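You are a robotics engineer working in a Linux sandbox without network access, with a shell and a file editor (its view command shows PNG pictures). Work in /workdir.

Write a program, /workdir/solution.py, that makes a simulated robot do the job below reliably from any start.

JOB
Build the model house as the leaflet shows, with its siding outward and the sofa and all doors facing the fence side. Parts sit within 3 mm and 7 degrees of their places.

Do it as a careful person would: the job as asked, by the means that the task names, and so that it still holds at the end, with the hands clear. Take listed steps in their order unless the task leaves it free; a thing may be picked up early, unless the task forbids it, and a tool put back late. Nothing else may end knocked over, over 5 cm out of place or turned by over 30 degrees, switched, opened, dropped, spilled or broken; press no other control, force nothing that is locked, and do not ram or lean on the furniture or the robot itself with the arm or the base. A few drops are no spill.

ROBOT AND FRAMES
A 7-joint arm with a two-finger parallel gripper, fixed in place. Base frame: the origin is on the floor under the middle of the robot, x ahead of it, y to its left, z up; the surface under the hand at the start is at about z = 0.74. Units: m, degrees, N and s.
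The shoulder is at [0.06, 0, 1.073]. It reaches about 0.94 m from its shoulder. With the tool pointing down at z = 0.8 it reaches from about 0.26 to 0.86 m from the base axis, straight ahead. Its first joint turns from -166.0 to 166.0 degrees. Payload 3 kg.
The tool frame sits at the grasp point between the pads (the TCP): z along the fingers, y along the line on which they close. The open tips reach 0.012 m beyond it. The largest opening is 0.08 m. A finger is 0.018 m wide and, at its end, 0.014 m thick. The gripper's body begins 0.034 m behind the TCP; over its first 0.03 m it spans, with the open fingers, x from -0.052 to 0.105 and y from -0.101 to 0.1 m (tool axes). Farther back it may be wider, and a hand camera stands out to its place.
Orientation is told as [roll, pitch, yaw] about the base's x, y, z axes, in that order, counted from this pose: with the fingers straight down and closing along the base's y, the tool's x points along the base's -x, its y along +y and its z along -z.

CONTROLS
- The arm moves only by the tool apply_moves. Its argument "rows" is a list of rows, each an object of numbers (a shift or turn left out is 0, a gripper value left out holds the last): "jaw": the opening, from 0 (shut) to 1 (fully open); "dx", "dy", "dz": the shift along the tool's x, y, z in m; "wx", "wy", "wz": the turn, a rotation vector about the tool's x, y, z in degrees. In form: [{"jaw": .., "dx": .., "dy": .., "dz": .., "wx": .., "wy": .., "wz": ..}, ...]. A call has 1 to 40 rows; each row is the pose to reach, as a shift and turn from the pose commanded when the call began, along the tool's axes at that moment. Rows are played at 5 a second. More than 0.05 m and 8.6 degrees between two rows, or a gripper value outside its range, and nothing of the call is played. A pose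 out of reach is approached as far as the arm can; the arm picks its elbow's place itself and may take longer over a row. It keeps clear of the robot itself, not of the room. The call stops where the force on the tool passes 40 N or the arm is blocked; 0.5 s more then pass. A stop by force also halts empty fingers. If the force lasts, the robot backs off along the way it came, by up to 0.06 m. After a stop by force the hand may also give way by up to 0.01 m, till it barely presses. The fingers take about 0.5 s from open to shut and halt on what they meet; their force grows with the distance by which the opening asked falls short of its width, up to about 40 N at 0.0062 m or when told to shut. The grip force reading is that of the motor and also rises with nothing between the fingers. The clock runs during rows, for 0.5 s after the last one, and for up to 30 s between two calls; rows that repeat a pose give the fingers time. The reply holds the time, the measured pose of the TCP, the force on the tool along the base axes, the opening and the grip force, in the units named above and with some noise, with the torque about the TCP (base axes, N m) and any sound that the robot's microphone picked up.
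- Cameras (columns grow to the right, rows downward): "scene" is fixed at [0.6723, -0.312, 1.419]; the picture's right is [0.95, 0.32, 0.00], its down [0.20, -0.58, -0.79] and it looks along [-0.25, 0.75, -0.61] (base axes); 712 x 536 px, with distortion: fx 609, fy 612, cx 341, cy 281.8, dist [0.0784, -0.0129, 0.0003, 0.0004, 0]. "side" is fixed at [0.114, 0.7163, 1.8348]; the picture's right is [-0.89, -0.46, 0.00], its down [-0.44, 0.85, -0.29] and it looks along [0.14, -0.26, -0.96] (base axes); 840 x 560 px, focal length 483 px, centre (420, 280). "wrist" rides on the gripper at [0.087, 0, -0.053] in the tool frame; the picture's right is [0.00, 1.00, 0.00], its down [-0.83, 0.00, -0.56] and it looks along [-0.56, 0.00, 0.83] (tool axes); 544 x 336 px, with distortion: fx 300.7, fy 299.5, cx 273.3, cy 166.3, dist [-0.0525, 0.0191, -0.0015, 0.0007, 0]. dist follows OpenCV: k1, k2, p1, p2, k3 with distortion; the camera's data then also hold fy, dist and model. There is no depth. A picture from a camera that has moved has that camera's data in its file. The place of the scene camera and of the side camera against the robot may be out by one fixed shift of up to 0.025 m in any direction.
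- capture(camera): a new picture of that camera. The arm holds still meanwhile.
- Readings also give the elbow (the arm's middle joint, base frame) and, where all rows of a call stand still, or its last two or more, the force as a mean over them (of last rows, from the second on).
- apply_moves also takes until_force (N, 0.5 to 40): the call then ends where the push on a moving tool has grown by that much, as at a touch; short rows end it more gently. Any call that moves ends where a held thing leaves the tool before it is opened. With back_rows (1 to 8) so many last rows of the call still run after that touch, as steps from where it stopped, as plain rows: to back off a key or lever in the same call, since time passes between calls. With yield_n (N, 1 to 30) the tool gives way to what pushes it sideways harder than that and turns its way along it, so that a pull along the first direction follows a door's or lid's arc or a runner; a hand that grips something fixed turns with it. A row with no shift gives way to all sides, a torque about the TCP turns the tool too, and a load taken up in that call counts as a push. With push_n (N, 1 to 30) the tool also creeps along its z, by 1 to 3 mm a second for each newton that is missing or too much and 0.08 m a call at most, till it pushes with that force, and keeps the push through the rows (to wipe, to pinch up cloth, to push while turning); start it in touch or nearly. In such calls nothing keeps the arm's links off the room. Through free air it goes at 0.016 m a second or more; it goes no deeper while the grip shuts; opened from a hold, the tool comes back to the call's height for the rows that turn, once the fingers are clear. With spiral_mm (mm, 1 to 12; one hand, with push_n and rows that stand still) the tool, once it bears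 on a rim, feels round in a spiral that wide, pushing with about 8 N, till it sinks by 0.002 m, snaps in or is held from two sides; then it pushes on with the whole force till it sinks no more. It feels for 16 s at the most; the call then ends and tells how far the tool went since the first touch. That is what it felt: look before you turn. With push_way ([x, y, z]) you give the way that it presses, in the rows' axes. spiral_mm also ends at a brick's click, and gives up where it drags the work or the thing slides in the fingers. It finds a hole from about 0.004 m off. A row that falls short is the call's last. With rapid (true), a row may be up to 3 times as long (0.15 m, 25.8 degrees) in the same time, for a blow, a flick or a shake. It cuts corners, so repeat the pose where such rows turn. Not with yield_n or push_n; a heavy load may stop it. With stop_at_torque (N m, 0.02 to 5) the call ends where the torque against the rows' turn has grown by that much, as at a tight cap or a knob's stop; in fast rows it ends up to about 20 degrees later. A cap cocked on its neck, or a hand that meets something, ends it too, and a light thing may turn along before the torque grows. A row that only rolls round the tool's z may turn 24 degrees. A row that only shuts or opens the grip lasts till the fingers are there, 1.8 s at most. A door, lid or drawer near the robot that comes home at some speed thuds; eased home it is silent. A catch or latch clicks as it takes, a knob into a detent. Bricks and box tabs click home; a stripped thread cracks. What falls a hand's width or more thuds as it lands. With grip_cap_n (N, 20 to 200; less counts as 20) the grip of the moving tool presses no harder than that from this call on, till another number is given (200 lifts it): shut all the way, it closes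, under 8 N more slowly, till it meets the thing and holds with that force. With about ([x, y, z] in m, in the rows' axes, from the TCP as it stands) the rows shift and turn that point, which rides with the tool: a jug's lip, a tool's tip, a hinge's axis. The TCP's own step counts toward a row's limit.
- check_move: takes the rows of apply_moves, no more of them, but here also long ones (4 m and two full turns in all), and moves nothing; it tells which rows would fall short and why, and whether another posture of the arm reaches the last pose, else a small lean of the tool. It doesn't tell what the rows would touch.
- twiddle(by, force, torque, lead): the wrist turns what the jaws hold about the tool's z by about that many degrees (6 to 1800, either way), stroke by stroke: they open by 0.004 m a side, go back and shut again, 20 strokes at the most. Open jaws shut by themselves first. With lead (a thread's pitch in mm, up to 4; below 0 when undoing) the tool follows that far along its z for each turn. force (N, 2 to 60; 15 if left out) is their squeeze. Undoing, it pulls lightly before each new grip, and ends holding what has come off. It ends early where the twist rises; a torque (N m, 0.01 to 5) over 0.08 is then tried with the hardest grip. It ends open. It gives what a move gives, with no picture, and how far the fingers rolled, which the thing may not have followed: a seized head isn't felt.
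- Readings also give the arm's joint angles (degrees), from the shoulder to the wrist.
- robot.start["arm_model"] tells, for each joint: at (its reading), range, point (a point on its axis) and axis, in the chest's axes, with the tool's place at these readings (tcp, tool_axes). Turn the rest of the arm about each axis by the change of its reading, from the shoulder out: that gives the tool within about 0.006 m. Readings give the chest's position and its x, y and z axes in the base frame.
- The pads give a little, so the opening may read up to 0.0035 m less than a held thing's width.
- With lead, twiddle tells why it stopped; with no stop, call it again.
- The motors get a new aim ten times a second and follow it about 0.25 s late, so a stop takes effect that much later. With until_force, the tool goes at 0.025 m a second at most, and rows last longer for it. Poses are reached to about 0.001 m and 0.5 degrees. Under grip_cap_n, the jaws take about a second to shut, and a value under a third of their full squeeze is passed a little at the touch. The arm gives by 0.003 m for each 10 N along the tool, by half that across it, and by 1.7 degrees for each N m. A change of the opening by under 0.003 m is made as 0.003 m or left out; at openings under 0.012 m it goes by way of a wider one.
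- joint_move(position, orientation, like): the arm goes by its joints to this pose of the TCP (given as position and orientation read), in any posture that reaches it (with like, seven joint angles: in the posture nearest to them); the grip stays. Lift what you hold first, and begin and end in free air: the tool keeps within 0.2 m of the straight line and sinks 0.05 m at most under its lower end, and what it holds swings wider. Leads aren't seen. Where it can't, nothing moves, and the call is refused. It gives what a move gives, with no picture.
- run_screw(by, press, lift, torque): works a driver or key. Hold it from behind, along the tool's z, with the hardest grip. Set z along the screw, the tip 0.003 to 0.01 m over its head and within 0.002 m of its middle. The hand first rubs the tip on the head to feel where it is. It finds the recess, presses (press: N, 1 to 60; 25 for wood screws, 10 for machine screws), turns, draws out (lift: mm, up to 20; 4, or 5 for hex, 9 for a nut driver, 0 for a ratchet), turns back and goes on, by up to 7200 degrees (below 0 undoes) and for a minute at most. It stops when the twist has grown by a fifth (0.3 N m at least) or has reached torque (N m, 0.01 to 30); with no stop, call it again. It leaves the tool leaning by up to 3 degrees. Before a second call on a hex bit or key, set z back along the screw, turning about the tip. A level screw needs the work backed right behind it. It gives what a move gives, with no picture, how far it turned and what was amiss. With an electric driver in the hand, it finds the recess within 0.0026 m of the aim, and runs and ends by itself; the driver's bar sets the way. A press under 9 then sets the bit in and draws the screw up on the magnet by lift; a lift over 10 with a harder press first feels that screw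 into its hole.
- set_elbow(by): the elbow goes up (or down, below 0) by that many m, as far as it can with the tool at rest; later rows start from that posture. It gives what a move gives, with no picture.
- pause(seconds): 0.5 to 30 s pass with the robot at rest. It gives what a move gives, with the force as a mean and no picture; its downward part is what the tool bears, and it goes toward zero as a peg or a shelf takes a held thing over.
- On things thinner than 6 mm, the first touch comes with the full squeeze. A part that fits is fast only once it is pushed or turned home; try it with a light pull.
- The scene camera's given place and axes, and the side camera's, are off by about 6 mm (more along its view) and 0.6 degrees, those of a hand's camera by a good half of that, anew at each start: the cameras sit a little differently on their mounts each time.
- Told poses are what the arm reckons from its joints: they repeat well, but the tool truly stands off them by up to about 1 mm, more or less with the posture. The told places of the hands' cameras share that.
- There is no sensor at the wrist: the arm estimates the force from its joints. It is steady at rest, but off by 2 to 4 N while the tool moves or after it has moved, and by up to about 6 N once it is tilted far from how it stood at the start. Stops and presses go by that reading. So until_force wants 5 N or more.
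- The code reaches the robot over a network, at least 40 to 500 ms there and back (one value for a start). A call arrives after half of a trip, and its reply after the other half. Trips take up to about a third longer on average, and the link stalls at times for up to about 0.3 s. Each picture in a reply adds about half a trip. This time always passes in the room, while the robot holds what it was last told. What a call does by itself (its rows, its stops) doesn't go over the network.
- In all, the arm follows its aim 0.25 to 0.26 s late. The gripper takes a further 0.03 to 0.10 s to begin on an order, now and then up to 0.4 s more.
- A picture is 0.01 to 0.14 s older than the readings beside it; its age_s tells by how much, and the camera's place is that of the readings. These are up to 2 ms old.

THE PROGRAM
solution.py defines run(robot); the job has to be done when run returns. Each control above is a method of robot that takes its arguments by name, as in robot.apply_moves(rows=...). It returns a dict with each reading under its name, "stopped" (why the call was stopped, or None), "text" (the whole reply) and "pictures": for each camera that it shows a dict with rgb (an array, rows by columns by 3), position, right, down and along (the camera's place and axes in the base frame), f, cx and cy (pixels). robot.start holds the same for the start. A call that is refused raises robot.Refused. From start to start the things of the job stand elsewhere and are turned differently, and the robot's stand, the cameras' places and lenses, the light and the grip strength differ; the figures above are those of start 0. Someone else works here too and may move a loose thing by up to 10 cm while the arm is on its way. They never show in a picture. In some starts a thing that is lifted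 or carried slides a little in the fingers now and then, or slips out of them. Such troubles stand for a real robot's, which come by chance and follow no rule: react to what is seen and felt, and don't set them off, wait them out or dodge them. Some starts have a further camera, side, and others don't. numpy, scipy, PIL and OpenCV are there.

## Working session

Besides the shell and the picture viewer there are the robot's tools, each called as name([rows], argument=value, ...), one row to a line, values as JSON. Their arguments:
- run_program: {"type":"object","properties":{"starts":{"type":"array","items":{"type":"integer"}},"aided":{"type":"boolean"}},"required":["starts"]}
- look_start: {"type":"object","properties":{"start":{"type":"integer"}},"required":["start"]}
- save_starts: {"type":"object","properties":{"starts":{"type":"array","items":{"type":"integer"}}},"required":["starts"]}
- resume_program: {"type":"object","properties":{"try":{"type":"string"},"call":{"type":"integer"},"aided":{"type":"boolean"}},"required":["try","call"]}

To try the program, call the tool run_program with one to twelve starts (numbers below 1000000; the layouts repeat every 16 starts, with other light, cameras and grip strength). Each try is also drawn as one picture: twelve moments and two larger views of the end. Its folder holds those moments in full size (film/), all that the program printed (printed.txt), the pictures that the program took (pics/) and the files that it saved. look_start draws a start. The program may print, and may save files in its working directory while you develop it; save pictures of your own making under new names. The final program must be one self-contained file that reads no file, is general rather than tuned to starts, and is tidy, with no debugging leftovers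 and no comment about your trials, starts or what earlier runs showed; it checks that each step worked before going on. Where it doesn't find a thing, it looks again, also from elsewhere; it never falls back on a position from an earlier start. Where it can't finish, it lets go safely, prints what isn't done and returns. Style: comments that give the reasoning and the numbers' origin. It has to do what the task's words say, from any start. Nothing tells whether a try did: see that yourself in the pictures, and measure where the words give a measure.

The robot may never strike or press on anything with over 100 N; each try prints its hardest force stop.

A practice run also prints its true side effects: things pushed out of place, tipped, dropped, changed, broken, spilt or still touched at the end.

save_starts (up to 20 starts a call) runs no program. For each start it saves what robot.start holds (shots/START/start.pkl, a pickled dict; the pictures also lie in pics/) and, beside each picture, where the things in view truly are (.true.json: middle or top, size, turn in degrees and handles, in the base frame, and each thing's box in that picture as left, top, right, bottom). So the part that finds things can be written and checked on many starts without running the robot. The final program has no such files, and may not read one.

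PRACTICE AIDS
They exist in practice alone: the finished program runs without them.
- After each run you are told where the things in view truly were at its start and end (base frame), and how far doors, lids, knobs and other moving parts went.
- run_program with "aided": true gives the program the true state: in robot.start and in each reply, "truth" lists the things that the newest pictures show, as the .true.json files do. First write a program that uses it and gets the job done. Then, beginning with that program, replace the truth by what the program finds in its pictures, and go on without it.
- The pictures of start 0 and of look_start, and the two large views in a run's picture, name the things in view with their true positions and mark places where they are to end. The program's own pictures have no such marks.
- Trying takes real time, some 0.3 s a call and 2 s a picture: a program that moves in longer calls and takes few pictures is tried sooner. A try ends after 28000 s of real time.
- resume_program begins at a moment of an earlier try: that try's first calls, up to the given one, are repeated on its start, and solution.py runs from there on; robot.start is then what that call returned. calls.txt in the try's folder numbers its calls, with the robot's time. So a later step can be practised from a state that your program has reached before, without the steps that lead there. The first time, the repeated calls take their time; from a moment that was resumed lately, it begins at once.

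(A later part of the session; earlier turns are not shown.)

```bash
cd /workdir && cat src/a_geom.py src/b_kit.py
```

```text
import itertools

import cv2
import numpy as np
from scipy import ndimage
from scipy.spatial import ConvexHull
from scipy.spatial.transform import Rotation

MM = 1e-3
X, Y, Z = np.eye(3)


# ---------------------------------------------------------------- poses
# A pose is a 4 x 4 matrix; lengths are in m and angles in degrees.

def pose(p=(0, 0, 0), rot=np.eye(3)):
    out = np.eye(4)
    out[:3, :3], out[:3, 3] = rot, p
    return out


def shift(x=0.0, y=0.0, z=0.0):
    return pose((x, y, z))


def turn(axis, degrees):
    return pose(rot=cv2.Rodrigues(unit(axis) * np.radians(degrees))[0])


def flat(x, y, z, yaw):
    return shift(x, y, z) @ turn(Z, yaw)


def inv(a):
    return pose(-a[:3, :3].T @ a[:3, 3], a[:3, :3].T)


def apply(a, points):
    return np.asarray(points, float) @ a[:3, :3].T + a[:3, 3]


def unit(v):
    v = np.asarray(v, float)
    return v / np.maximum(np.linalg.norm(v, axis=-1, keepdims=True), 1e-12)


def yaw_of(a):
    return np.degrees(np.arctan2(a[1, 0], a[0, 0]))


def wrap(degrees, period=360.0):
    return (degrees + period / 2) % period - period / 2


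def step_of(a):
    """A pose as six numbers: its shift and its rotation vector (radians)."""
    return np.r_[a[:3, 3], Rotation.from_matrix(a[:3, :3]).as_rotvec()]


def from_step(six):
    return pose(six[:3], cv2.Rodrigues(np.array(six[3:], float))[0])


def apart(a, b):
    """Distance and angle between two poses."""
    six = step_of(inv(a) @ b)
    return np.linalg.norm(six[:3]), np.degrees(np.linalg.norm(six[3:]))


def raised(a, height):
    return shift(z=height) @ a


# ---------------------------------------------------------------- shapes

def box(x, y, z):
    """The corners of a box; a single number is a width about zero."""
    spans = [(-s / 2, s / 2) if np.isscalar(s) else s for s in (x, y, z)]
    return np.array(list(itertools.product(*spans)), float)


def rect(cx, cy, wide, deep, z):
    return np.array([(cx + i * wide / 2, cy + j * deep / 2, z)
                     for i, j in ((-1, -1), (1, -1), (1, 1), (-1, 1))])


def circle(cx, cy, diameter, z, n=32):
    a = np.arange(n) * 2 * np.pi / n
    return np.c_[cx + diameter / 2 * np.cos(a), cy + diameter / 2 * np.sin(a), np.full(n, z)]


def drum(diameter, z0, z1, n=32):
    return np.r_[circle(0, 0, diameter, z0, n), circle(0, 0, diameter, z1, n)]


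def facets(corners):
    """The hull of some points and the distinct planes (n, d) that bound it."""
    hull = ConvexHull(corners)
    _, first, which = np.unique(np.round(hull.equations, 5) + 0.0, axis=0,
                                return_index=True, return_inverse=True)
    return hull, hull.equations[first], which.ravel()


class Shape:
    """What a thing looks like and what room it takes, given in mm.

    It is made of convex solids, which hide things and collide, of edges, which
    are looked for in pictures, and of spots whose paint is known.
    """
    EDGE_STEP = 1.0
    halo = 0.5 * MM   # how much larger it counts where it may hide another thing

    def __init__(self):
        self.solids, self.corners, self._lines, self._spots = [], [], [], []

    def line(self, a, b, n1, n2=None, bevel=0.0, rim_only=False):
        """An edge between faces with these normals; rim_only: seen as an outline alone."""
        self._lines.append((np.array(a, float), np.array(b, float), unit(n1),
                            unit(n1 if n2 is None else n2), bevel, rim_only))

    def loop(self, points, normal):
        for a, b in zip(points, np.roll(points, -1, axis=0)):
            self.line(a, b, normal)

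    def spots(self, points, normal, paint):
        self._spots += [(p, normal, paint) for p in np.reshape(points, (-1, 3))]

    def solid(self, corners, paint=None, bevel=0.0, edges=True, step=5.0):
        """edges: True, False, or a test of an edge's two ends."""
        corners = np.asarray(corners, float)
        hull, planes, which = facets(corners)
        self.solids.append(planes * [1, 1, 1, MM])
        self.corners.append(corners[hull.vertices] * MM)
        for i, beside in enumerate(hull.neighbors if edges else ()):
            for k, j in enumerate(beside):
                if which[i] < which[j]:
                    a, b = corners[np.delete(hull.simplices[i], k)]
                    n1, n2 = planes[which[i], :3], planes[which[j], :3]
                    if edges is True or edges(a, b):
                        self.line(a, b, n1, n2, bevel, rim_only=n1 @ n2 > 0.9)
        for i, plane in enumerate(planes if paint else ()):
            face = corners[np.unique(hull.simplices[which == i])]
            area = sum(np.linalg.norm(np.cross(*(t[1:] - t[0]))) / 2
                       for t in corners[hull.simplices[which == i]])
            count = int(np.clip(round(area / step ** 2), 1, 40))
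            mix = np.random.default_rng(i).dirichlet(np.full(len(face), 0.6), count)
            self.spots(0.75 * mix @ face + 0.25 * face.mean(0), plane[:3], paint)
        return self

    def finish(self):
        """Turns the edges into samples, each on the axis of its edge's rounding."""
        rows = []
        for index, (a, b, n1, n2, bevel, rim_only) in enumerate(self._lines):
            length = np.linalg.norm(b - a)
            n = max(1, int(round(length / self.EDGE_STEP)))
            inward = -bevel * (n1 + n2) / (1 + n1 @ n2)
            for s in (np.arange(n) + 0.5) / n:
                rows.append(np.r_[(a + s * (b - a) + inward) * MM, (b - a) / length, n1, n2,
                                  bevel * MM, rim_only, index])
        rows = np.reshape(rows, (-1, 15))
        self.points, self.along, self.n1, self.n2 = np.split(rows[:, :12], 4, axis=1)
        self.bevel, self.rim_only, self.line_of = rows[:, 12], rows[:, 13] > 0, rows[:, 14].astype(int)
        self.sharp = self.points + (self.n1 + self.n2) * (
            self.bevel / (1 + (self.n1 * self.n2).sum(1)))[:, None]
        # Golden-ratio ranks: any leading share of them is spread evenly along an edge.
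        self.rank = np.arange(len(rows)) * 0.6180339887 % 1
        self.spot_points = np.reshape([s[0] for s in self._spots], (-1, 3)) * MM
        self.spot_normals = np.reshape([s[1] for s in self._spots], (-1, 3)).astype(float)
        self.spot_paints = np.array([s[2] for s in self._spots])
        every = np.concatenate(self.corners)
        self.hull = every[ConvexHull(every).vertices]
        self.low, self.high = every.min(0), every.max(0)
        self.middle = (self.low + self.high) / 2
        self.radius = np.linalg.norm(every - self.middle, axis=1).max()
        return self

    def hides(self, eye, points, grow):
        """Which sight lines from the eye to the points pass through a solid (own frame)."""
        out = np.zeros(len(points), bool)
        rays = points - eye
        reach = np.clip(rays @ (self.middle - eye) / (rays * rays).sum(1), 0, 1)
        near = np.flatnonzero(np.linalg.norm(eye + reach[:, None] * rays - self.middle, axis=1)
                              < self.radius + abs(grow))
        if len(near):
            rays = rays[near]
            for planes in self.solids:
                start = planes[:, :3] @ eye + planes[:, 3] - grow
                rate = rays @ planes[:, :3].T
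                at = -start / np.where(np.abs(rate) < 1e-12, 1e-12, rate)
                enter = np.where(rate < 0, at, 0).max(1)
                leave = np.where(rate >= 0, at, 1).min(1)
                out[near] |= np.maximum(enter, 0) < np.minimum(leave, 1)
        return out

    def clearance(self, points):
        """How far points (own frame) are outside; a lower bound that is exact over faces."""
        return np.min([(points @ p[:, :3].T + p[:, 3]).max(1) for p in self.solids], axis=0)
# ---------------------------------------------------------------- the kit
# All sizes are in mm, measured once on close pictures of the parts. A part's frame has z up,
# its origin in the middle of the face it rests on when built in, and its front (siding, door,
# seat) toward -y. The base's origin is the middle of its lawn, with the fence side toward -y.

HOUSE_X, HOUSE_Y = -75.0, 35.0
WALL_HIGH, TAB_DEEP = 62.0, 8.0


def above(z):
    return lambda a, b: max(a[2], b[2]) > z + 0.01


def on_front(s, y, cx, wide, z0, z1, paint=None):
    """A painted rectangle on a face that looks toward -y."""
    s.loop(np.array([(cx - wide / 2, y, z0), (cx + wide / 2, y, z0),
                     (cx + wide / 2, y, z1), (cx - wide / 2, y, z1)]), -Y)
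    if paint:
        s.spots([(cx + i * wide, y, z0 + k * (z1 - z0))
                 for i in (-0.25, 0, 0.25) for k in (0.25, 0.5, 0.75)], -Y, paint)


def make_base():
    s = Shape().solid(box(330, 210, (-20, 0)), edges=lambda a, b: min(a[2], b[2]) > -1)
    hx, hy = HOUSE_X, HOUSE_Y
    for opening in [(hx, hy - 45, 95.8, 6.7), (hx, hy + 45, 95.8, 6.7),
                    (hx - 63, hy, 6.7, 72.8), (hx + 63, hy, 6.7, 72.8),
                    (-122, -88, 51.2, 5.7), (-28, -88, 51.2, 5.7),
                    (40, 45, 49.2, 67.2), (124, -45, 23.2, 29.2), (-93, 43, 45.2, 21.2)]:
        s.loop(rect(*opening, 0), Z)
    for ring in [(124, 52, 51.2), (124, 52, 64.3), (-41, 49, 19.2)]:
        s.loop(circle(*ring, 0, 48), Z)
    for x, y in ((hx - 8, -14), (hx + 8, -14), (18, 11), (62, 11)):   # path and driveway
        s.line((x, -105, 0), (x, y, 0), Z)
    s.spots([(x, y, 0) for x in (-155, -110, -40, 5, 80, 155) for y in (-70, -40)], Z, "green")
    s.spots([(x, y, 0) for x in (-155, 5, 80) for y in (10, 50, 95)], Z, "green")
    s.spots([(x, y, 0) for x in (-120, -95, -70, -45) for y in (10, 68)], Z, "wood")
    s.spots([(40, y, 0) for y in (-85, -55, -25, -5)], Z, "grey")
    return s.finish()


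RACK_WALL_SLOTS = [(0, y) for y in (-67.5, -22.5, 22.5, 67.5)]
RACK_FENCE_SLOTS = [(x, 135.5) for x in (-45, 45)]


def make_rack(loaded=False):
    """Its origin lies on its top, midway between the two middle wall slots."""
    s = Shape().solid(box(176, (-89, 157), (-18, 0)), edges=above(-18))
    s.spots([(x, y, 0) for x in (-80, -68, 68, 80) for y in range(-80, 100, 30)], Z, "slate")
    s.spots([(x, y, 0) for x in (-70, -25, 25, 70) for y in (110, 150)], Z, "slate")
    for _, y in RACK_WALL_SLOTS if loaded else ():
        s.solid(box(96, (y - 3, y + 3), (0, WALL_HIGH)), edges=lambda a, b: a[0] != b[0] and a[2] > 0)
        s.spots([(x, y, WALL_HIGH) for x in range(-42, 43, 12)], Z, "wood")
    return s.finish()


def make_leaflet():
    """A board that leans back from its foot, with all the room under it counted as solid."""
    lean = turn(X, 60)
    face = apply(lean, rect(0, 155, 424, 310, 0)) + 2 * Z
    s = Shape().solid(np.r_[face, face * [1, 1, 0], rect(0, 90, 424, 180, 0)], edges=False)
    s.loop(face, lean[:3, 2])
    s.loop(apply(lean, rect(102, 45.5, 108, 69, 0)) + 2 * Z, lean[:3, 2])   # the view from above
    printed = {"green": [(60, 27), (90, 27), (132, 20), (150, 40), (-62, 38), (-85, 22)],
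               "red": [(60, 48), (60, 68), (90, 48), (90, 68), (-120, 72), (-105, 68)],
               "paper": [(x, y) for x in (-185, -25, 25, 185) for y in (25, 60)]}
    for paint, places in printed.items():
        s.spots(apply(lean, [(x, y, 0) for x, y in places]) + 2 * Z, lean[:3, 2], paint)
    return s.finish()


def make_wall(long, windows, door=False, peg=False):
    s = Shape().solid(box(long, 6, (0, WALL_HIGH)))
    s.solid(box(long - 24, 6, (-TAB_DEEP, 0)), edges=False)
    for x in windows:
        on_front(s, -3, x, 22.5, 22.5, 47.5, "glass")
    if door:
        on_front(s, -3, 0, 19, 0, 45, "door")
    if peg:
        s.solid(drum(5, WALL_HIGH, WALL_HIGH + 7.5, 12), edges=False)
    along = np.linspace(-long / 2 + 5, long / 2 - 5, 9)
    s.spots([(x, -3, z) for x in along for z in (52, 57)], -Y, "yellow")
    s.spots([(x, -3, z) for x in along[[0, 1, 2, 6, 7, 8]] for z in (8, 15)], -Y, "yellow")
    s.spots([(x, 3, z) for x in along for z in (15, 35, 55)], Y, "wood")
    s.spots([(x, 0, WALL_HIGH) for x in along], Z, "wood")
    for side in (-1, 1):
        s.spots([(side * long / 2, 0, z) for z in (10, 25, 40, 55)], side * X, "wood")
    return s.finish()


def make_fence():
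    s = Shape().solid(box(76, 4.5, (0, 5)), "white", bevel=0.4)
    for x in range(-35, 36, 10):
        s.solid(box((x - 3, x + 3), 4.5, (5, 28)), "white", bevel=0.6, edges=above(5), step=8)
    s.solid(box(70, 3, (16, 20)), edges=False)
    s.solid(box(50, 4.5, (-TAB_DEEP, 0)), edges=False)
    return s.finish()


def make_sofa():
    s = Shape().solid(box(44, 20, (0, 13)), "blue", bevel=1, edges=lambda a, b: min(a[2], b[2]) < 1 or max(a[1], b[1]) < 0)
    s.solid(box(44, (4, 10), (13, 26)), "blue", bevel=1.5, edges=above(13))
    for x in ((-22, -17), (17, 22)):
        s.solid(box(x, (-10, 4), (13, 19)), "blue", bevel=1.2, edges=lambda a, b: max(a[2], b[2]) > 14 and min(a[1], b[1]) < 0)
    return s.finish()


def make_heater():
    s = Shape().solid(np.r_[drum(18, 0, 39), circle(0, 0, 16.5, 41), circle(0, 0, 13, 42)], edges=False)
    for a, b in zip(circle(0, 0, 18, 0), np.roll(circle(0, 0, 18, 0), 1, axis=0)):
        out = unit(a + b)
        s.line(a, b, out, -Z, bevel=1, rim_only=True)
        s.line(a + 42 * Z, b + 42 * Z, out, Z, bevel=3.5, rim_only=True)
        s.line(a + Z, a + 39 * Z, out, apply(turn(Z, 360 / 32), out), rim_only=True)
    for z in (10, 20, 30):
        for p in circle(0, 0, 18, z, 8):
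            s.spots(p, unit(p * [1, 1, 0]), "steel")
    s.spots(circle(0, 0, 11, 42, 6), Z, "steel")
    return s.solid(drum(6, 42, 47, 16), edges=above(42)).finish()


def make_attic():
    s = Shape().solid(box(140, 100, (0, 8)), "wood", step=12)
    s.solid(box(50, 12, (8, 26)), "wood", bevel=0.8, step=8)
    for x in (-63, 63):
        s.loop(circle(x, 0, 6.6, 8, 16), Z)
    return s.finish()


ROOF_RIDGE, ROOF_EAVE = 44.0, 2.0
CHIMNEY_X = 52.0


def make_house_roof():
    def slope(y):
        return ROOF_RIDGE - abs(y) * (ROOF_RIDGE - ROOF_EAVE) / 56

    ends = [(x, y, slope(y)) for x in (-75, 75) for y in (-56, 0, 56)]
    s = Shape().solid(np.r_[rect(0, 0, 150, 112, 0), ends], "red", step=12,
                      edges=lambda a, b: a[1] != 0 or b[1] != 0)
    s.solid(box((-43, 27), 12, (slope(6), 56)), "red", bevel=0.8, edges=above(slope(6)), step=8)
    half = 7.6
    for side in (-1, 1):
        normal = (0, side * (ROOF_RIDGE - ROOF_EAVE), 56)
        rim = [(CHIMNEY_X + i * half, side * j * half, slope(j * half))
               for i, j in ((-1, 0), (-1, 1), (1, 1), (1, 0))]
        for a, b in zip(rim, rim[1:]):
            s.line(a, b, normal)
    return s.finish()


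def make_chimney():
    s = Shape().solid(box(14, 14, (0, 39)), "brick", bevel=0.5, edges=lambda a, b: min(a[2], b[2]) < 1)
    return s.solid(box(17, 17, (39, 43)), "dark", bevel=0.5).finish()


def make_garage():
    s = Shape().solid(box(48, 66, (0, 44)))
    s.loop(rect(0, 0, 38, 56, 44), Z)
    on_front(s, -33, 0, 38, 4, 36, "grey")
    for side in (-1, 1):
        s.spots([(side * 24, y, z) for y in (-24, -8, 8, 24) for z in (10, 22, 34)], side * X, "yellow")
        s.spots([(side * 21.5, y, 44) for y in (-24, -8, 8, 24)], Z, "yellow")
        s.spots([(x, side * 30.5, 44) for x in (-15, 0, 15)], Z, "yellow")
    s.spots([(x, 33, z) for x in (-10, 0, 10) for z in (12, 20, 28)], Y, "yellow")
    s.spots([(x, y, 44) for x in (-10, 10) for y in (-18, 0, 18)], Z, "yellow")
    return s.finish()


def make_garage_roof():
    s = Shape().solid(box(54, 72, (0, 9)), "dark", bevel=0.5, step=10)
    return s.solid(box(37, 55, (-8, 0)), edges=False).finish()


def make_pool():
    s = Shape().solid(drum(50, 0, 20, 48))
    s.loop(circle(0, 0, 45, 20, 48), Z)
    s.spots(np.r_[circle(0, 0, 34, 20, 12), circle(0, 0, 16, 20, 6)], Z, "water")
    return s.finish()


def make_doghouse():
    ridge = [(0, -14, 30), (0, 14, 30)]
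    s = Shape().solid(np.r_[box(22, 28, (0, 20)), ridge], bevel=0.6)
    s.spots([(x, -14, z) for x in (-3, 0, 3) for z in (6, 9, 12)], -Y, "hole")
    s.spots([(x, 14, z) for x in (-3, 0, 3) for z in (6, 9, 12)], Y, "orange")
    for side in (-1, 1):
        s.spots([(side * 11, y, z) for y in (-9, 0, 9) for z in (6, 14)], side * X, "orange")
        s.spots([(side * x, y, 30 - x * 10 / 11) for x in (3, 7) for y in (-9, 0, 9)],
                unit((side * 10, 0, 11)), "orange")
    return s.finish()


def make_finger(side):
    """In the tool's axes, with its pad's face at y = 0."""
    s, mirror = Shape(), np.array([1, side, 1])
    s.solid(box(18, (0, 14.6), (-5, 12)) * mirror, edges=False)
    s.solid(np.r_[box(18, (9, 16), (-5, -4)), box(21, (17, 27), (-34, -19))] * mirror, edges=False)
    s.line(mirror * (9, 9.35, -3), mirror * (9, 9.35, 7), X)      # dark pad against white finger
    s.line(mirror * (9, 1, 10.15), mirror * (9, 8, 10.15), X)     # the pad's tip, rounded off
    s.line(mirror * (7, 8.55, -5.1), mirror * (-7, 8.55, -5.1), -Z)   # the pad's back
    s.halo = 2 * MM
    return s.finish()


class Kind:
    """A kind of part.

    paints: what to look for; period: the turn about z after which it is the same (0: round);
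    grips: boxes (spans in x, y, z) with the axes along which the jaws may close on them.
    """

    def __init__(self, shape, paints, period, grips):
        self.shape, self.paints, self.period, self.grips = shape, paints, period, grips
        self.likes = [turn(Z, a) for a in np.arange(0, 360, period or 15)]


def wall_kind(long, windows, **features):
    return Kind(make_wall(long, windows, **features), ("yellow", "wood"), 360,
                [(box(long, 6, (0, WALL_HIGH)), "y"), (box(long - 24, 6, (-TAB_DEEP, WALL_HIGH)), "z")])


KINDS = {
    "house roof": Kind(make_house_roof(), ("red",), 360, [(box((-43, 27), 12, (40, 56)), "y")]),
    "attic floor": Kind(make_attic(), ("wood",), 180, [(box(50, 12, (8, 26)), "y")]),
    "garage": Kind(make_garage(), ("yellow",), 360, [(box(48, 66, (0, 44)), "xy")]),
    "garage roof": Kind(make_garage_roof(), ("dark",), 180, [(box(54, 72, (0, 9)), "xy")]),
    "pool": Kind(make_pool(), ("water",), 0, [(box(6, 50, (0, 20)), "y")]),
    "sofa": Kind(make_sofa(), ("blue",), 360, [(box(44, 20, (0, 19)), "x"), (box(44, 20, (0, 17)), "y")]),
    "doghouse": Kind(make_doghouse(), ("orange",), 360, [(box(22, 28, (0, 20)), "x"), (box(20, 28, (0, 24)), "y")]),
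    "chimney": Kind(make_chimney(), ("brick", "dark"), 90, [(box(17, 17, (39, 43)), "y")]),
    "heater": Kind(make_heater(), ("steel",), 0, [(box(6, 18, (0, 39)), "y")]),
    "end wall": wall_kind(96, [0], peg=True),
    "door wall": wall_kind(119, [-37, 37], door=True),
    "window wall": wall_kind(119, [-37, 0, 37]),
    "fence": Kind(make_fence(), ("white",), 180, [(box(76, 4.5, (0, 28)), "xy")]),
}


class Step:
    """A part's place (mm, degrees) in the frame of what carries it.

    entries: how far above its place the part is when it first has to fit into something.
    """

    def __init__(self, name, kind, carrier, place, entries):
        self.name, self.kind, self.carrier = name, KINDS[kind], carrier
        self.place = flat(*np.multiply(place[:3], MM), place[3])
        self.entries = np.multiply(entries, MM)


# The leaflet's steps 2 to 8. Within a step the lower part comes first, to leave the hand room.
RECESS = 5.0
STEPS = [
    Step("sofa", "sofa", "base", (-93, 43, -RECESS, 0), [RECESS]),
    Step("heater", "heater", "base", (-41, 49, -RECESS, 0), [RECESS]),
    Step("left wall", "end wall", "base", (HOUSE_X - 63, HOUSE_Y, 0, -90), [TAB_DEEP]),
    Step("right wall", "end wall", "base", (HOUSE_X + 63, HOUSE_Y, 0, 90), [TAB_DEEP]),
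    Step("door wall", "door wall", "base", (HOUSE_X, HOUSE_Y - 45, 0, 0), [WALL_HIGH, TAB_DEEP]),
    Step("window wall", "window wall", "base", (HOUSE_X, HOUSE_Y + 45, 0, 180), [WALL_HIGH, TAB_DEEP]),
    Step("garage", "garage", "base", (40, 45, -RECESS, 0), [RECESS]),
    Step("attic floor", "attic floor", "base", (HOUSE_X, HOUSE_Y, WALL_HIGH, 0), [7.5]),
    Step("garage roof", "garage roof", "garage", (0, 0, 44, 0), [8]),
    Step("house roof", "house roof", "attic floor", (0, 0, 8, 0), [18]),
    Step("pool", "pool", "base", (124, 52, -RECESS, 0), [RECESS]),
    Step("doghouse", "doghouse", "base", (124, -45, -RECESS, 0), [RECESS]),
    Step("chimney", "chimney", "house roof", (CHIMNEY_X, 0, 26, 0), [18]),
    Step("right fence", "fence", "base", (-28, -88, 0, 0), [TAB_DEEP]),
    Step("left fence", "fence", "base", (-122, -88, 0, 0), [TAB_DEEP]),
]
```

```bash
cd /workdir && cat src/c_view.py src/d_find.py
```

```text
# ---------------------------------------------------------------- pictures

# The hand camera's told place in the tool frame (columns: right, down, along).
# Its true place differs at each start and is measured, see Sight.mount.
TOLD_MOUNT = pose((0.0868, 0, -0.0531)) @ turn(Y, -34.19) @ turn(Z, 90)
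MOUNT_LEEWAY = (3, 3, 3, 0.4, 0.4, 0.4)   # mm and degrees, as the robot's data sheet says
FULL_OPENING = 0.08
FINGER_ROW = 245   # the fingers never reach above this row of the picture


# Each paint against the bare table: log(red / green), log(blue / green) and log(brightness),
# then the spread of the three over lit and shaded faces.
PAINTS = {
    "green": (-0.33, -0.49, -0.45, 0.09, 0.10, 0.45), "wood": (0.19, -0.33, -0.45, 0.05, 0.07, 0.55),
    "yellow": (0.07, -0.50, -0.30, 0.045, 0.11, 0.70), "blue": (-0.33, 0.46, -0.90, 0.17, 0.14, 0.55),
    "brick": (0.20, -0.16, -0.80, 0.06, 0.06, 0.40), "dark": (0.00, 0.04, -0.98, 0.07, 0.07, 0.28),
    "slate": (-0.03, 0.06, -0.60, 0.04, 0.04, 0.28), "hole": (0.20, -0.10, -1.80, 0.20, 0.20, 0.45),
    "orange": (0.59, -0.70, -0.60, 0.13, 0.20, 0.45), "red": (0.63, -0.06, -1.05, 0.16, 0.09, 0.55),
    "door": (1.15, -0.02, -0.80, 0.28, 0.14, 0.60), "glass": (-0.24, 0.21, -0.55, 0.10, 0.09, 0.60),
    "water": (-0.80, 0.30, -0.35, 0.28, 0.10, 0.45), "steel": (-0.02, 0.035, -0.42, 0.028, 0.028, 0.28),
    "white": (0.00, 0.02, -0.10, 0.04, 0.04, 0.45), "grey": (-0.01, 0.015, -0.25, 0.05, 0.06, 0.45),
    "paper": (0.00, 0.02, 0.40, 0.05, 0.05, 0.30),
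}


class Body:
    """A shape at a pose: in the base frame, or in the tool frame while it is held."""

    def __init__(self, name, shape, at, held=False):
        self.name, self.shape, self.at, self.held = name, shape, at, held

    def moved(self, at, held=None):
        return Body(self.name, self.shape, at, self.held if held is None else held)


FINGER, OTHER_FINGER = make_finger(1), make_finger(-1)


def fingers(opening):
    return [Body("fingers", FINGER, shift(y=opening / 2), held=True),
            Body("fingers", OTHER_FINGER, shift(y=-opening / 2), held=True)]


class View:
    """One picture, with the pose of the tool and the jaws' opening when it was taken."""

    def __init__(self, picture, opening=0.08):
        self.rgb = picture["rgb"].astype(np.float32)
        self.smooth = cv2.GaussianBlur(self.rgb, (0, 0), 0.6)
        self.focal = np.array([picture["f"], picture.get("fy", picture["f"])])
        self.centre = np.array([picture["cx"], picture["cy"]])
        self.dist = np.array(picture.get("dist", np.zeros(5)), float)
        axes = np.c_[picture["right"], picture["down"], picture["along"]]
        self.told = pose(picture["position"], Rotation.from_matrix(axes).as_matrix())
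        self.tool = self.told @ inv(TOLD_MOUNT)
        self.opening = opening
        self.size = np.array(self.rgb.shape[1::-1])
        red, green, blue = cv2.split(np.log(self.smooth + 6))
        self.tint = np.dstack([red - green, blue - green, (red + green + blue) / 3])
        self._ridges = {}

    def ridges(self, slack):
        """For eight directions, how surely an edge across it lies within slack pixels."""
        if slack not in self._ridges:
            level = cv2.blur(self.smooth.mean(2), (7, 7))[..., None] + 40
            gx, gy = (cv2.Sobel(self.smooth, -1, i, 1 - i) / 8 * 100 / level for i in (1, 0))
            steps = np.array([np.linalg.norm(gx * np.cos(a) + gy * np.sin(a), axis=2)
                              for a in np.arange(8) * np.pi / 8])
            steps = np.maximum(steps - 1.5 * np.roll(steps, 4, axis=0) - 1, 0)
            disc = cv2.getStructuringElement(cv2.MORPH_ELLIPSE, (2 * slack - 1,) * 2)
            self._ridges[slack] = np.array([
                cv2.GaussianBlur(cv2.dilate(s / (s + 2), disc), (0, 0), 0.6 * slack) for s in steps], np.float16)
        return self._ridges[slack]

    def pixels(self, points):
        """Projects points given in the camera's frame; also tells which fall in the picture."""
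        depth = np.maximum(points[:, 2], 1e-3)
        x, y = np.clip(points[:, 0] / depth, -2, 2), np.clip(points[:, 1] / depth, -2, 2)
        k1, k2, p1, p2, k3 = self.dist
        r2 = x * x + y * y
        gain = 1 + r2 * (k1 + r2 * (k2 + r2 * k3))
        uv = np.c_[x * gain + 2 * p1 * x * y + p2 * (r2 + 2 * x * x),
                   y * gain + 2 * p2 * x * y + p1 * (r2 + 2 * y * y)] * self.focal + self.centre
        return uv, (points[:, 2] > 0.02) & (r2 < 1.6) & ((uv > 2) & (uv < self.size - 3)).all(1)


def sample(image, uv):
    """Bilinear values of an image at pixel positions of any array shape."""
    spots = np.ascontiguousarray(uv, np.float32).reshape(-1, 2)
    count = len(spots)
    spots = np.r_[spots, np.zeros((-count % 512 + 512, 2), np.float32)].reshape(-1, 512, 2)
    values = cv2.remap(image, spots, None, cv2.INTER_LINEAR, borderMode=cv2.BORDER_REPLICATE)
    return values.reshape(-1, *image.shape[2:])[:count].reshape(uv.shape[:-1] + image.shape[2:])


def find_edges(view, uv, normal, reach):
    """Looks along each normal for a step in colour; gives its offset (px) and strength."""
    offsets = np.arange(-reach - 2.0, reach + 2.01, 0.5)
    tangent = normal[:, ::-1] * [-1, 1]
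    grid = uv[:, None] + offsets[:, None] * normal[:, None]
    profile = sum(sample(view.smooth, grid + side * tangent[:, None]) for side in (-1, 0, 1)) / 3
    slope = np.linalg.norm(profile[:, 2:] - profile[:, :-2], axis=2)
    slope = slope / (profile[:, 1:-1].mean((1, 2))[:, None] + 40) * 100
    offsets = offsets[1:-1]
    peak = np.zeros_like(slope, bool)
    peak[:, 1:-1] = (slope[:, 1:-1] >= slope[:, :-2]) & (slope[:, 1:-1] > slope[:, 2:])
    # Of several steps the nearer one wins unless the other is much stronger.
    merit = peak * np.sqrt(slope) * np.exp(-0.5 * (offsets / (0.7 * reach)) ** 2)
    best = np.clip(merit.argmax(1), 1, len(offsets) - 2)
    rows = np.arange(len(uv))
    left, mid, right = (slope[rows, best + k] for k in (-1, 0, 1))
    fine = 0.25 * (left - right) / np.minimum(left - 2 * mid + right, -1e-6)
    return offsets[best] + np.clip(fine, -0.25, 0.25), mid * peak[rows, best]


class Sight:
    """Lays shapes over pictures and fits their poses to the edges seen."""
    WEAKEST = 2.5   # a step of this strength just stands out from the grain

    def __init__(self):
        self.mount = TOLD_MOUNT.copy()
        self.table_tint = np.zeros(3)

    def in_camera(self, view, body):
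        return inv(self.mount) @ (body.at if body.held else inv(view.tool) @ body.at)

    def unhidden(self, view, points, body, others):
        """Which of these points of a body (camera frame) no finger or other body covers."""
        free = np.ones(len(points), bool)
        for other in [body, *others, *fingers(view.opening)]:
            if other is body or other.name != body.name:
                back = inv(self.in_camera(view, other))
                # Other things count a little larger, to keep their outlines out of the search.
                grow = -0.25 * MM if other is body else other.shape.halo
                free &= ~other.shape.hides(back[:3, 3], apply(back, points), grow)
        return free

    def outline(self, view, body, others, spacing=3.0):
        """Visible edge samples: indices, camera points, pixels and normals in the picture."""
        shape, at = body.shape, self.in_camera(view, body)
        rays = unit(shape.points - inv(at)[:3, 3])
        f1, f2 = -(rays * shape.n1).sum(1), -(rays * shape.n2).sum(1)
        rim = (f1 > 0) != (f2 > 0)
        depth = np.maximum(shape.points @ at[2, :3] + at[2, 3], 0.02)
        across = np.cross(rays, shape.along)
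        length = np.linalg.norm(across, axis=1) * shape.EDGE_STEP * MM * view.focal[0] / depth
        # An inner edge of a face seen at a grazing angle melts into that face's other edge.
        keep = (rim | ((np.minimum(f1, f2) > 0.1) & ~shape.rim_only)) & (shape.rank < length / spacing)
        index = np.flatnonzero(keep)
        out = unit(shape.n1[index] + shape.n2[index])
        across = unit(across[index])
        across *= np.where((across * out).sum(1) < 0, -1, 1)[:, None]
        own = shape.points[index] + shape.bevel[index, None] * np.where(rim[index, None], across, out)
        points = apply(at, own)
        uv, good = view.pixels(points)
        good[good] = self.unhidden(view, apply(at, shape.sharp[index[good]]), body, others)
        index, points, uv = index[good], points[good], uv[good]
        ahead = view.pixels(points + shape.along[index] @ at[:3, :3].T * 0.1 * MM)[0]
        return index, points, uv, unit(ahead - uv)[:, ::-1] * [-1, 1]

    def measure(self, view, body, others, reach, spacing=3.0):
        """Edge offsets (px), their weights, and their slopes by a small move in the camera frame."""
        index, points, uv, normal = self.outline(view, body, others, spacing)
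        offset, strength = find_edges(view, uv, normal, reach)
        weight = np.clip((strength - self.WEAKEST) / (3 * self.WEAKEST), 0, 1)
        by_shift = np.c_[normal, -(normal * points[:, :2]).sum(1) / points[:, 2]]
        by_shift *= view.focal[0] / points[:, 2:]
        return index, offset, weight, np.c_[by_shift, np.cross(points, by_shift)]

    def fit(self, views, body, others, leeway, reaches=(5, 3, 2), calibrate=False, known=()):
        """Moves a body onto its edges in the views; with calibrate, the camera's mount too.

        leeway: how far it may be from where it stands, in mm along and degrees about the axes
        of its parent frame. Returns the moved body and the spread of its pose, in the same units.
        """
        scale = np.tile([MM] * 3 + [np.radians(1)] * 3, 2)
        leeway = np.r_[leeway, MOUNT_LEEWAY if calibrate else np.full(6, 1e-4)]
        moved = np.zeros(12)
        for reach in reaches:
            for _ in range(6):
                pivot = pose(apply(body.at, body.shape.middle))
                lhs, rhs = np.diag(leeway ** -2.0), -moved / leeway ** 2
                for view, thing in itertools.product(views, [body, *known]):
                    _, offset, weight, slope = self.measure(view, thing, others, reach)
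                    # Neighbouring samples share their errors, hence the cautious half pixel.
                    weight = weight / (1 + (offset / (0.35 * reach)) ** 2) ** 2 / 0.5 ** 2
                    by_body = slope @ carry_over(self.in_camera(view, body.moved(pivot)))
                    rows = np.c_[by_body * (thing is body), -slope] * scale
                    lhs += rows.T @ (rows * weight[:, None])
                    rhs += rows.T @ (weight * offset)
                step = np.linalg.solve(lhs, rhs)
                moved += step
                body = body.moved(pivot @ from_step((step * scale)[:6]) @ inv(pivot) @ body.at)
                if calibrate:
                    self.mount = self.mount @ from_step((step * scale)[6:])
                if np.abs(step).max() < 0.025 * reach:
                    break
        return body, np.sqrt(np.diag(np.linalg.inv(lhs)))[:6]

    def take_white(self, views):
        """The table is the commonest plain grey; its tint stands for the light and the camera."""
        tints = np.concatenate([v.tint[:FINGER_ROW:4, ::4].reshape(-1, 3) for v in views])
        for width in (0.25, 0.08):
            plain = (np.abs(tints - self.table_tint)[:, :2] < width).all(1) & (tints[:, 2] > np.log(45))
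            self.table_tint = np.median(tints[plain], axis=0)

    def likeness(self, tints, paints):
        """From 0 to 1: how well tints (last axis) match a paint, or a row of paints."""
        known = np.array([PAINTS[p] for p in np.atleast_1d(paints)], np.float32).reshape(-1, 6)
        off = (tints - self.table_tint.astype(np.float32) - known[:, :3]) / known[:, 3:]
        return np.exp(-0.25 * (off * off).sum(-1))

    def spots_in_view(self, view, body, others):
        """Camera points and paints of the spots that the camera has a fair look at."""
        shape, at = body.shape, self.in_camera(view, body)
        points = apply(at, shape.spot_points)
        good = view.pixels(points)[1] & ((unit(points) * (shape.spot_normals @ at[:3, :3].T)).sum(1) < -0.25)
        good[good] = self.unhidden(view, points[good], body, others)
        return points[good], shape.spot_paints[good]

    def paint_match(self, views, body, others):
        """The likeness of each spot in view, and the spots' paints."""
        seen = [(view, *self.spots_in_view(view, body, others)) for view in views]
        return (np.concatenate([self.likeness(sample(v.tint, v.pixels(points)[0]), paints)
                                for v, points, paints in seen]),
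                np.concatenate([paints for _, _, paints in seen]))

    def quality(self, views, body, others):
        """The shares of its edges and of its paint that are where they should be."""
        found = [self.measure(view, body, others, 2) for view in views]
        edges = np.concatenate([weight * np.exp(-offset ** 2 / 2) for _, offset, weight, _ in found])
        paint, _ = self.paint_match(views, body, others)
        return edges.sum() / (len(edges) + 4), (paint.sum() + 0.5) / (len(paint) + 1)

    def search(self, views, body, others, starts, span, step, axes=(X, Y), keep=3):
        """Slides the body about each starting pose, along two axes; gives the best poses."""
        line = np.arange(-int(span / step), int(span / step) + 1) * step
        grid = (line[:, None, None] * axes[0] + line[:, None] * axes[1]).reshape(-1, 3)
        found = []
        for start in starts:
            trial, sums = body.moved(start), np.zeros((4, len(grid)))
            for view in views:
                distance = np.linalg.norm(apply(self.in_camera(view, trial), body.shape.middle))
                slack = int(np.clip(0.5 * step * view.focal[0] / distance + 0.7, 1, 8))
                moves = grid @ self.in_camera(view, body.moved(np.eye(4)))[:3, :3].T
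                _, edge_points, _, normal = self.outline(view, trial, others, spacing=1.5 + 2.5 * slack)
                spot_points, paints = self.spots_in_view(view, trial, others)
                points = np.r_[edge_points, spot_points]
                uv, inside = view.pixels((moves[:, None] + points).reshape(-1, 3))
                u, v = np.round(uv * inside[:, None]).astype(int).T.reshape(2, len(grid), len(points))
                inside, n = inside.reshape(u.shape), len(edge_points)
                way = np.round(np.arctan2(normal[:, 1], normal[:, 0]) * 8 / np.pi).astype(int) % 8
                edges = view.ridges(slack)[way, v[:, :n], u[:, :n]] * inside[:, :n].astype(float)
                paint = self.likeness(view.tint[v[:, n:], u[:, n:]], paints) * inside[:, n:]
                sums += [edges.sum(1), inside[:, :n].sum(1), paint.sum(1), inside[:, n:].sum(1)]
            score = sums[0] / (sums[1] + 6) + (sums[2] + 0.5) / (sums[3] + 2)
            found.append((score.max(), pose(grid[score.argmax()]) @ start))
        best = []
        for _, at in sorted(found, key=lambda f: -f[0]):
            if len(best) < keep and all(apart(at, b)[0] > 2.5 * step or apart(at, b)[1] > 25 for b in best):
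                best.append(at)
        return best


def carry_over(a):
    """Takes a small move (shift, turn) given in a pose's own frame to its parent frame."""
    out = np.zeros((6, 6))
    out[:3, :3] = out[3:, 3:] = a[:3, :3]
    out[:3, 3:] = np.cross(a[:3, 3], a[:3, :3].T).T
    return out
# ---------------------------------------------------------------- finding things

RESTING = (5, 5, 0.8, 0.25, 0.25, 6)   # leeway of a thing that stands on something level
CELL = 4 * MM


def grid_step(shape):
    return float(np.clip(shape.radius / 14, 1.5 * MM, 10 * MM))


def turned_about_middle(shape, at, axis, angles):
    pivot = pose(apply(at, shape.middle))
    return [pivot @ turn(axis, angle) @ inv(pivot) @ at for angle in angles]


def turn_step(shape):
    """An angle that moves the shape's rim by a little more than a step of the search."""
    return np.degrees(1.6 * grid_step(shape) / shape.radius)


class Finder(Sight):
    """Finds shapes in pictures: first by their paint, then by their edges."""

    def patches(self, view, paints):
        if paints == ("steel",):
            # Grey on the grey table: a patch that is darker and bluer than a plain table round it.
            tint = view.tint - self.table_tint.astype(np.float32)
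            own, around = cv2.GaussianBlur(tint, (0, 0), 2), cv2.medianBlur(
                np.clip(tint * 100 + 128, 0, 255).astype(np.uint8), 41) / np.float32(100) - 1.28
            odd = np.clip((own - around) @ [-10, 10, -1.5], 0, 1)
            return (odd * (np.abs(own) < (0.1, 0.1, 0.9)).all(2)
                    * (np.abs(around) < (0.04, 0.04, 0.55)).all(2)).astype(np.float32)
        return np.max([self.likeness(view.tint, paint) for paint in paints], axis=0)

    def from_above(self, views, images, centre, span, height):
        """Cells of a level plane, and the mean of what the images show there."""
        line = np.arange(-span, span, CELL)
        cells = np.stack(np.meshgrid(centre[0] + line, centre[1] + line, [height]), -1).reshape(-1, 3)
        total, looks = np.zeros((2, len(cells)))
        for view, image in zip(views, images):
            uv, inside = view.pixels(apply(inv(view.tool @ self.mount), cells))
            inside &= uv[:, 1] < FINGER_ROW
            total[inside] += sample(image, uv[inside])
            looks += inside
        return cells, (total / (looks + 0.4)).reshape(len(line), -1)

    def table_outline(self, views, centre, height):
        """A flat shape round the largest stretch of plain table grey."""
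        plain = [(np.abs(cv2.blur(v.tint, (7, 7)) - self.table_tint) < (0.03, 0.035, 0.55)).all(2)
                 for v in views]
        cells, level = self.from_above(views, [p.astype(np.float32) for p in plain], centre, 0.8, height)
        labels, _ = ndimage.label(ndimage.binary_opening(level > 0.55, iterations=2))
        sizes = np.bincount(labels.ravel())[1:]
        top = cells[np.isin(labels.ravel(), 1 + np.flatnonzero(sizes > 0.15 * sizes.max()))]
        top = top[ConvexHull(top[:, :2]).vertices] / MM
        return Shape().solid(np.r_[top, top - 30 * Z], edges=False).finish()

    def seeds(self, views, shape, paints, height, centre, span, others):
        """Places where all views that look there see a patch of these paints, the best first."""
        cells, level = self.from_above(views, [self.patches(v, paints) for v in views], centre, span, height)
        width = np.sort(shape.high - shape.low)[1] / CELL
        level = ndimage.gaussian_filter(level, width / 4)
        # A small thing is a patch on its own, not a piece of a large one.
        level = level - 0.7 * ndimage.gaussian_filter(level, width)
        peaks = np.flatnonzero((level == ndimage.maximum_filter(level, max(width, 5))) & (level > 0.02))
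        peaks = peaks[np.argsort(-level.ravel()[peaks])]
        for other in others:
            peaks = peaks[other.shape.clearance(apply(inv(other.at), cells[peaks])) > 4 * MM]
        return cells[peaks]

    def best_views(self, views, point, count):
        """The nearest views that have a point well inside their picture."""
        ranked = []
        for view in views:
            own = apply(inv(view.tool @ self.mount), [point])
            (u, v), inside = (a[0] for a in view.pixels(own))
            edge = min(u, view.size[0] - u, v, FINGER_ROW + 40 - v)
            if inside and edge > 0:
                ranked.append((np.linalg.norm(own) + 0.3 * max(0, 1 - edge / 60), view))
        return [view for _, view in sorted(ranked, key=lambda r: r[0])[:count]]

    def locate(self, views, body, others, starts, span, leeway=RESTING, axes=(X, Y)):
        """Searches about these poses and fits the best; gives Findings, the best first."""
        shape, step, out = body.shape, grid_step(body.shape), []
        for at in self.search(views, body, others, starts, span, step, axes):
            if step > 2.5 * MM:
                near = turned_about_middle(shape, at, np.cross(*axes), np.linspace(-1, 1, 9) * turn_step(shape))
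                at = self.search(views, body, others, near, 1.6 * step, step / 4, axes, keep=1)[0]
            fitted, _ = self.fit(views, body.moved(at), others, leeway, (4, 2))
            out.append(Finding(fitted, *self.quality(views, fitted, others)))
        return sorted(out, key=lambda f: -f.merit)


class Finding:
    def __init__(self, body, edges, paint):
        self.body, self.edges, self.paint, self.merit = body, edges, paint, edges + paint
```

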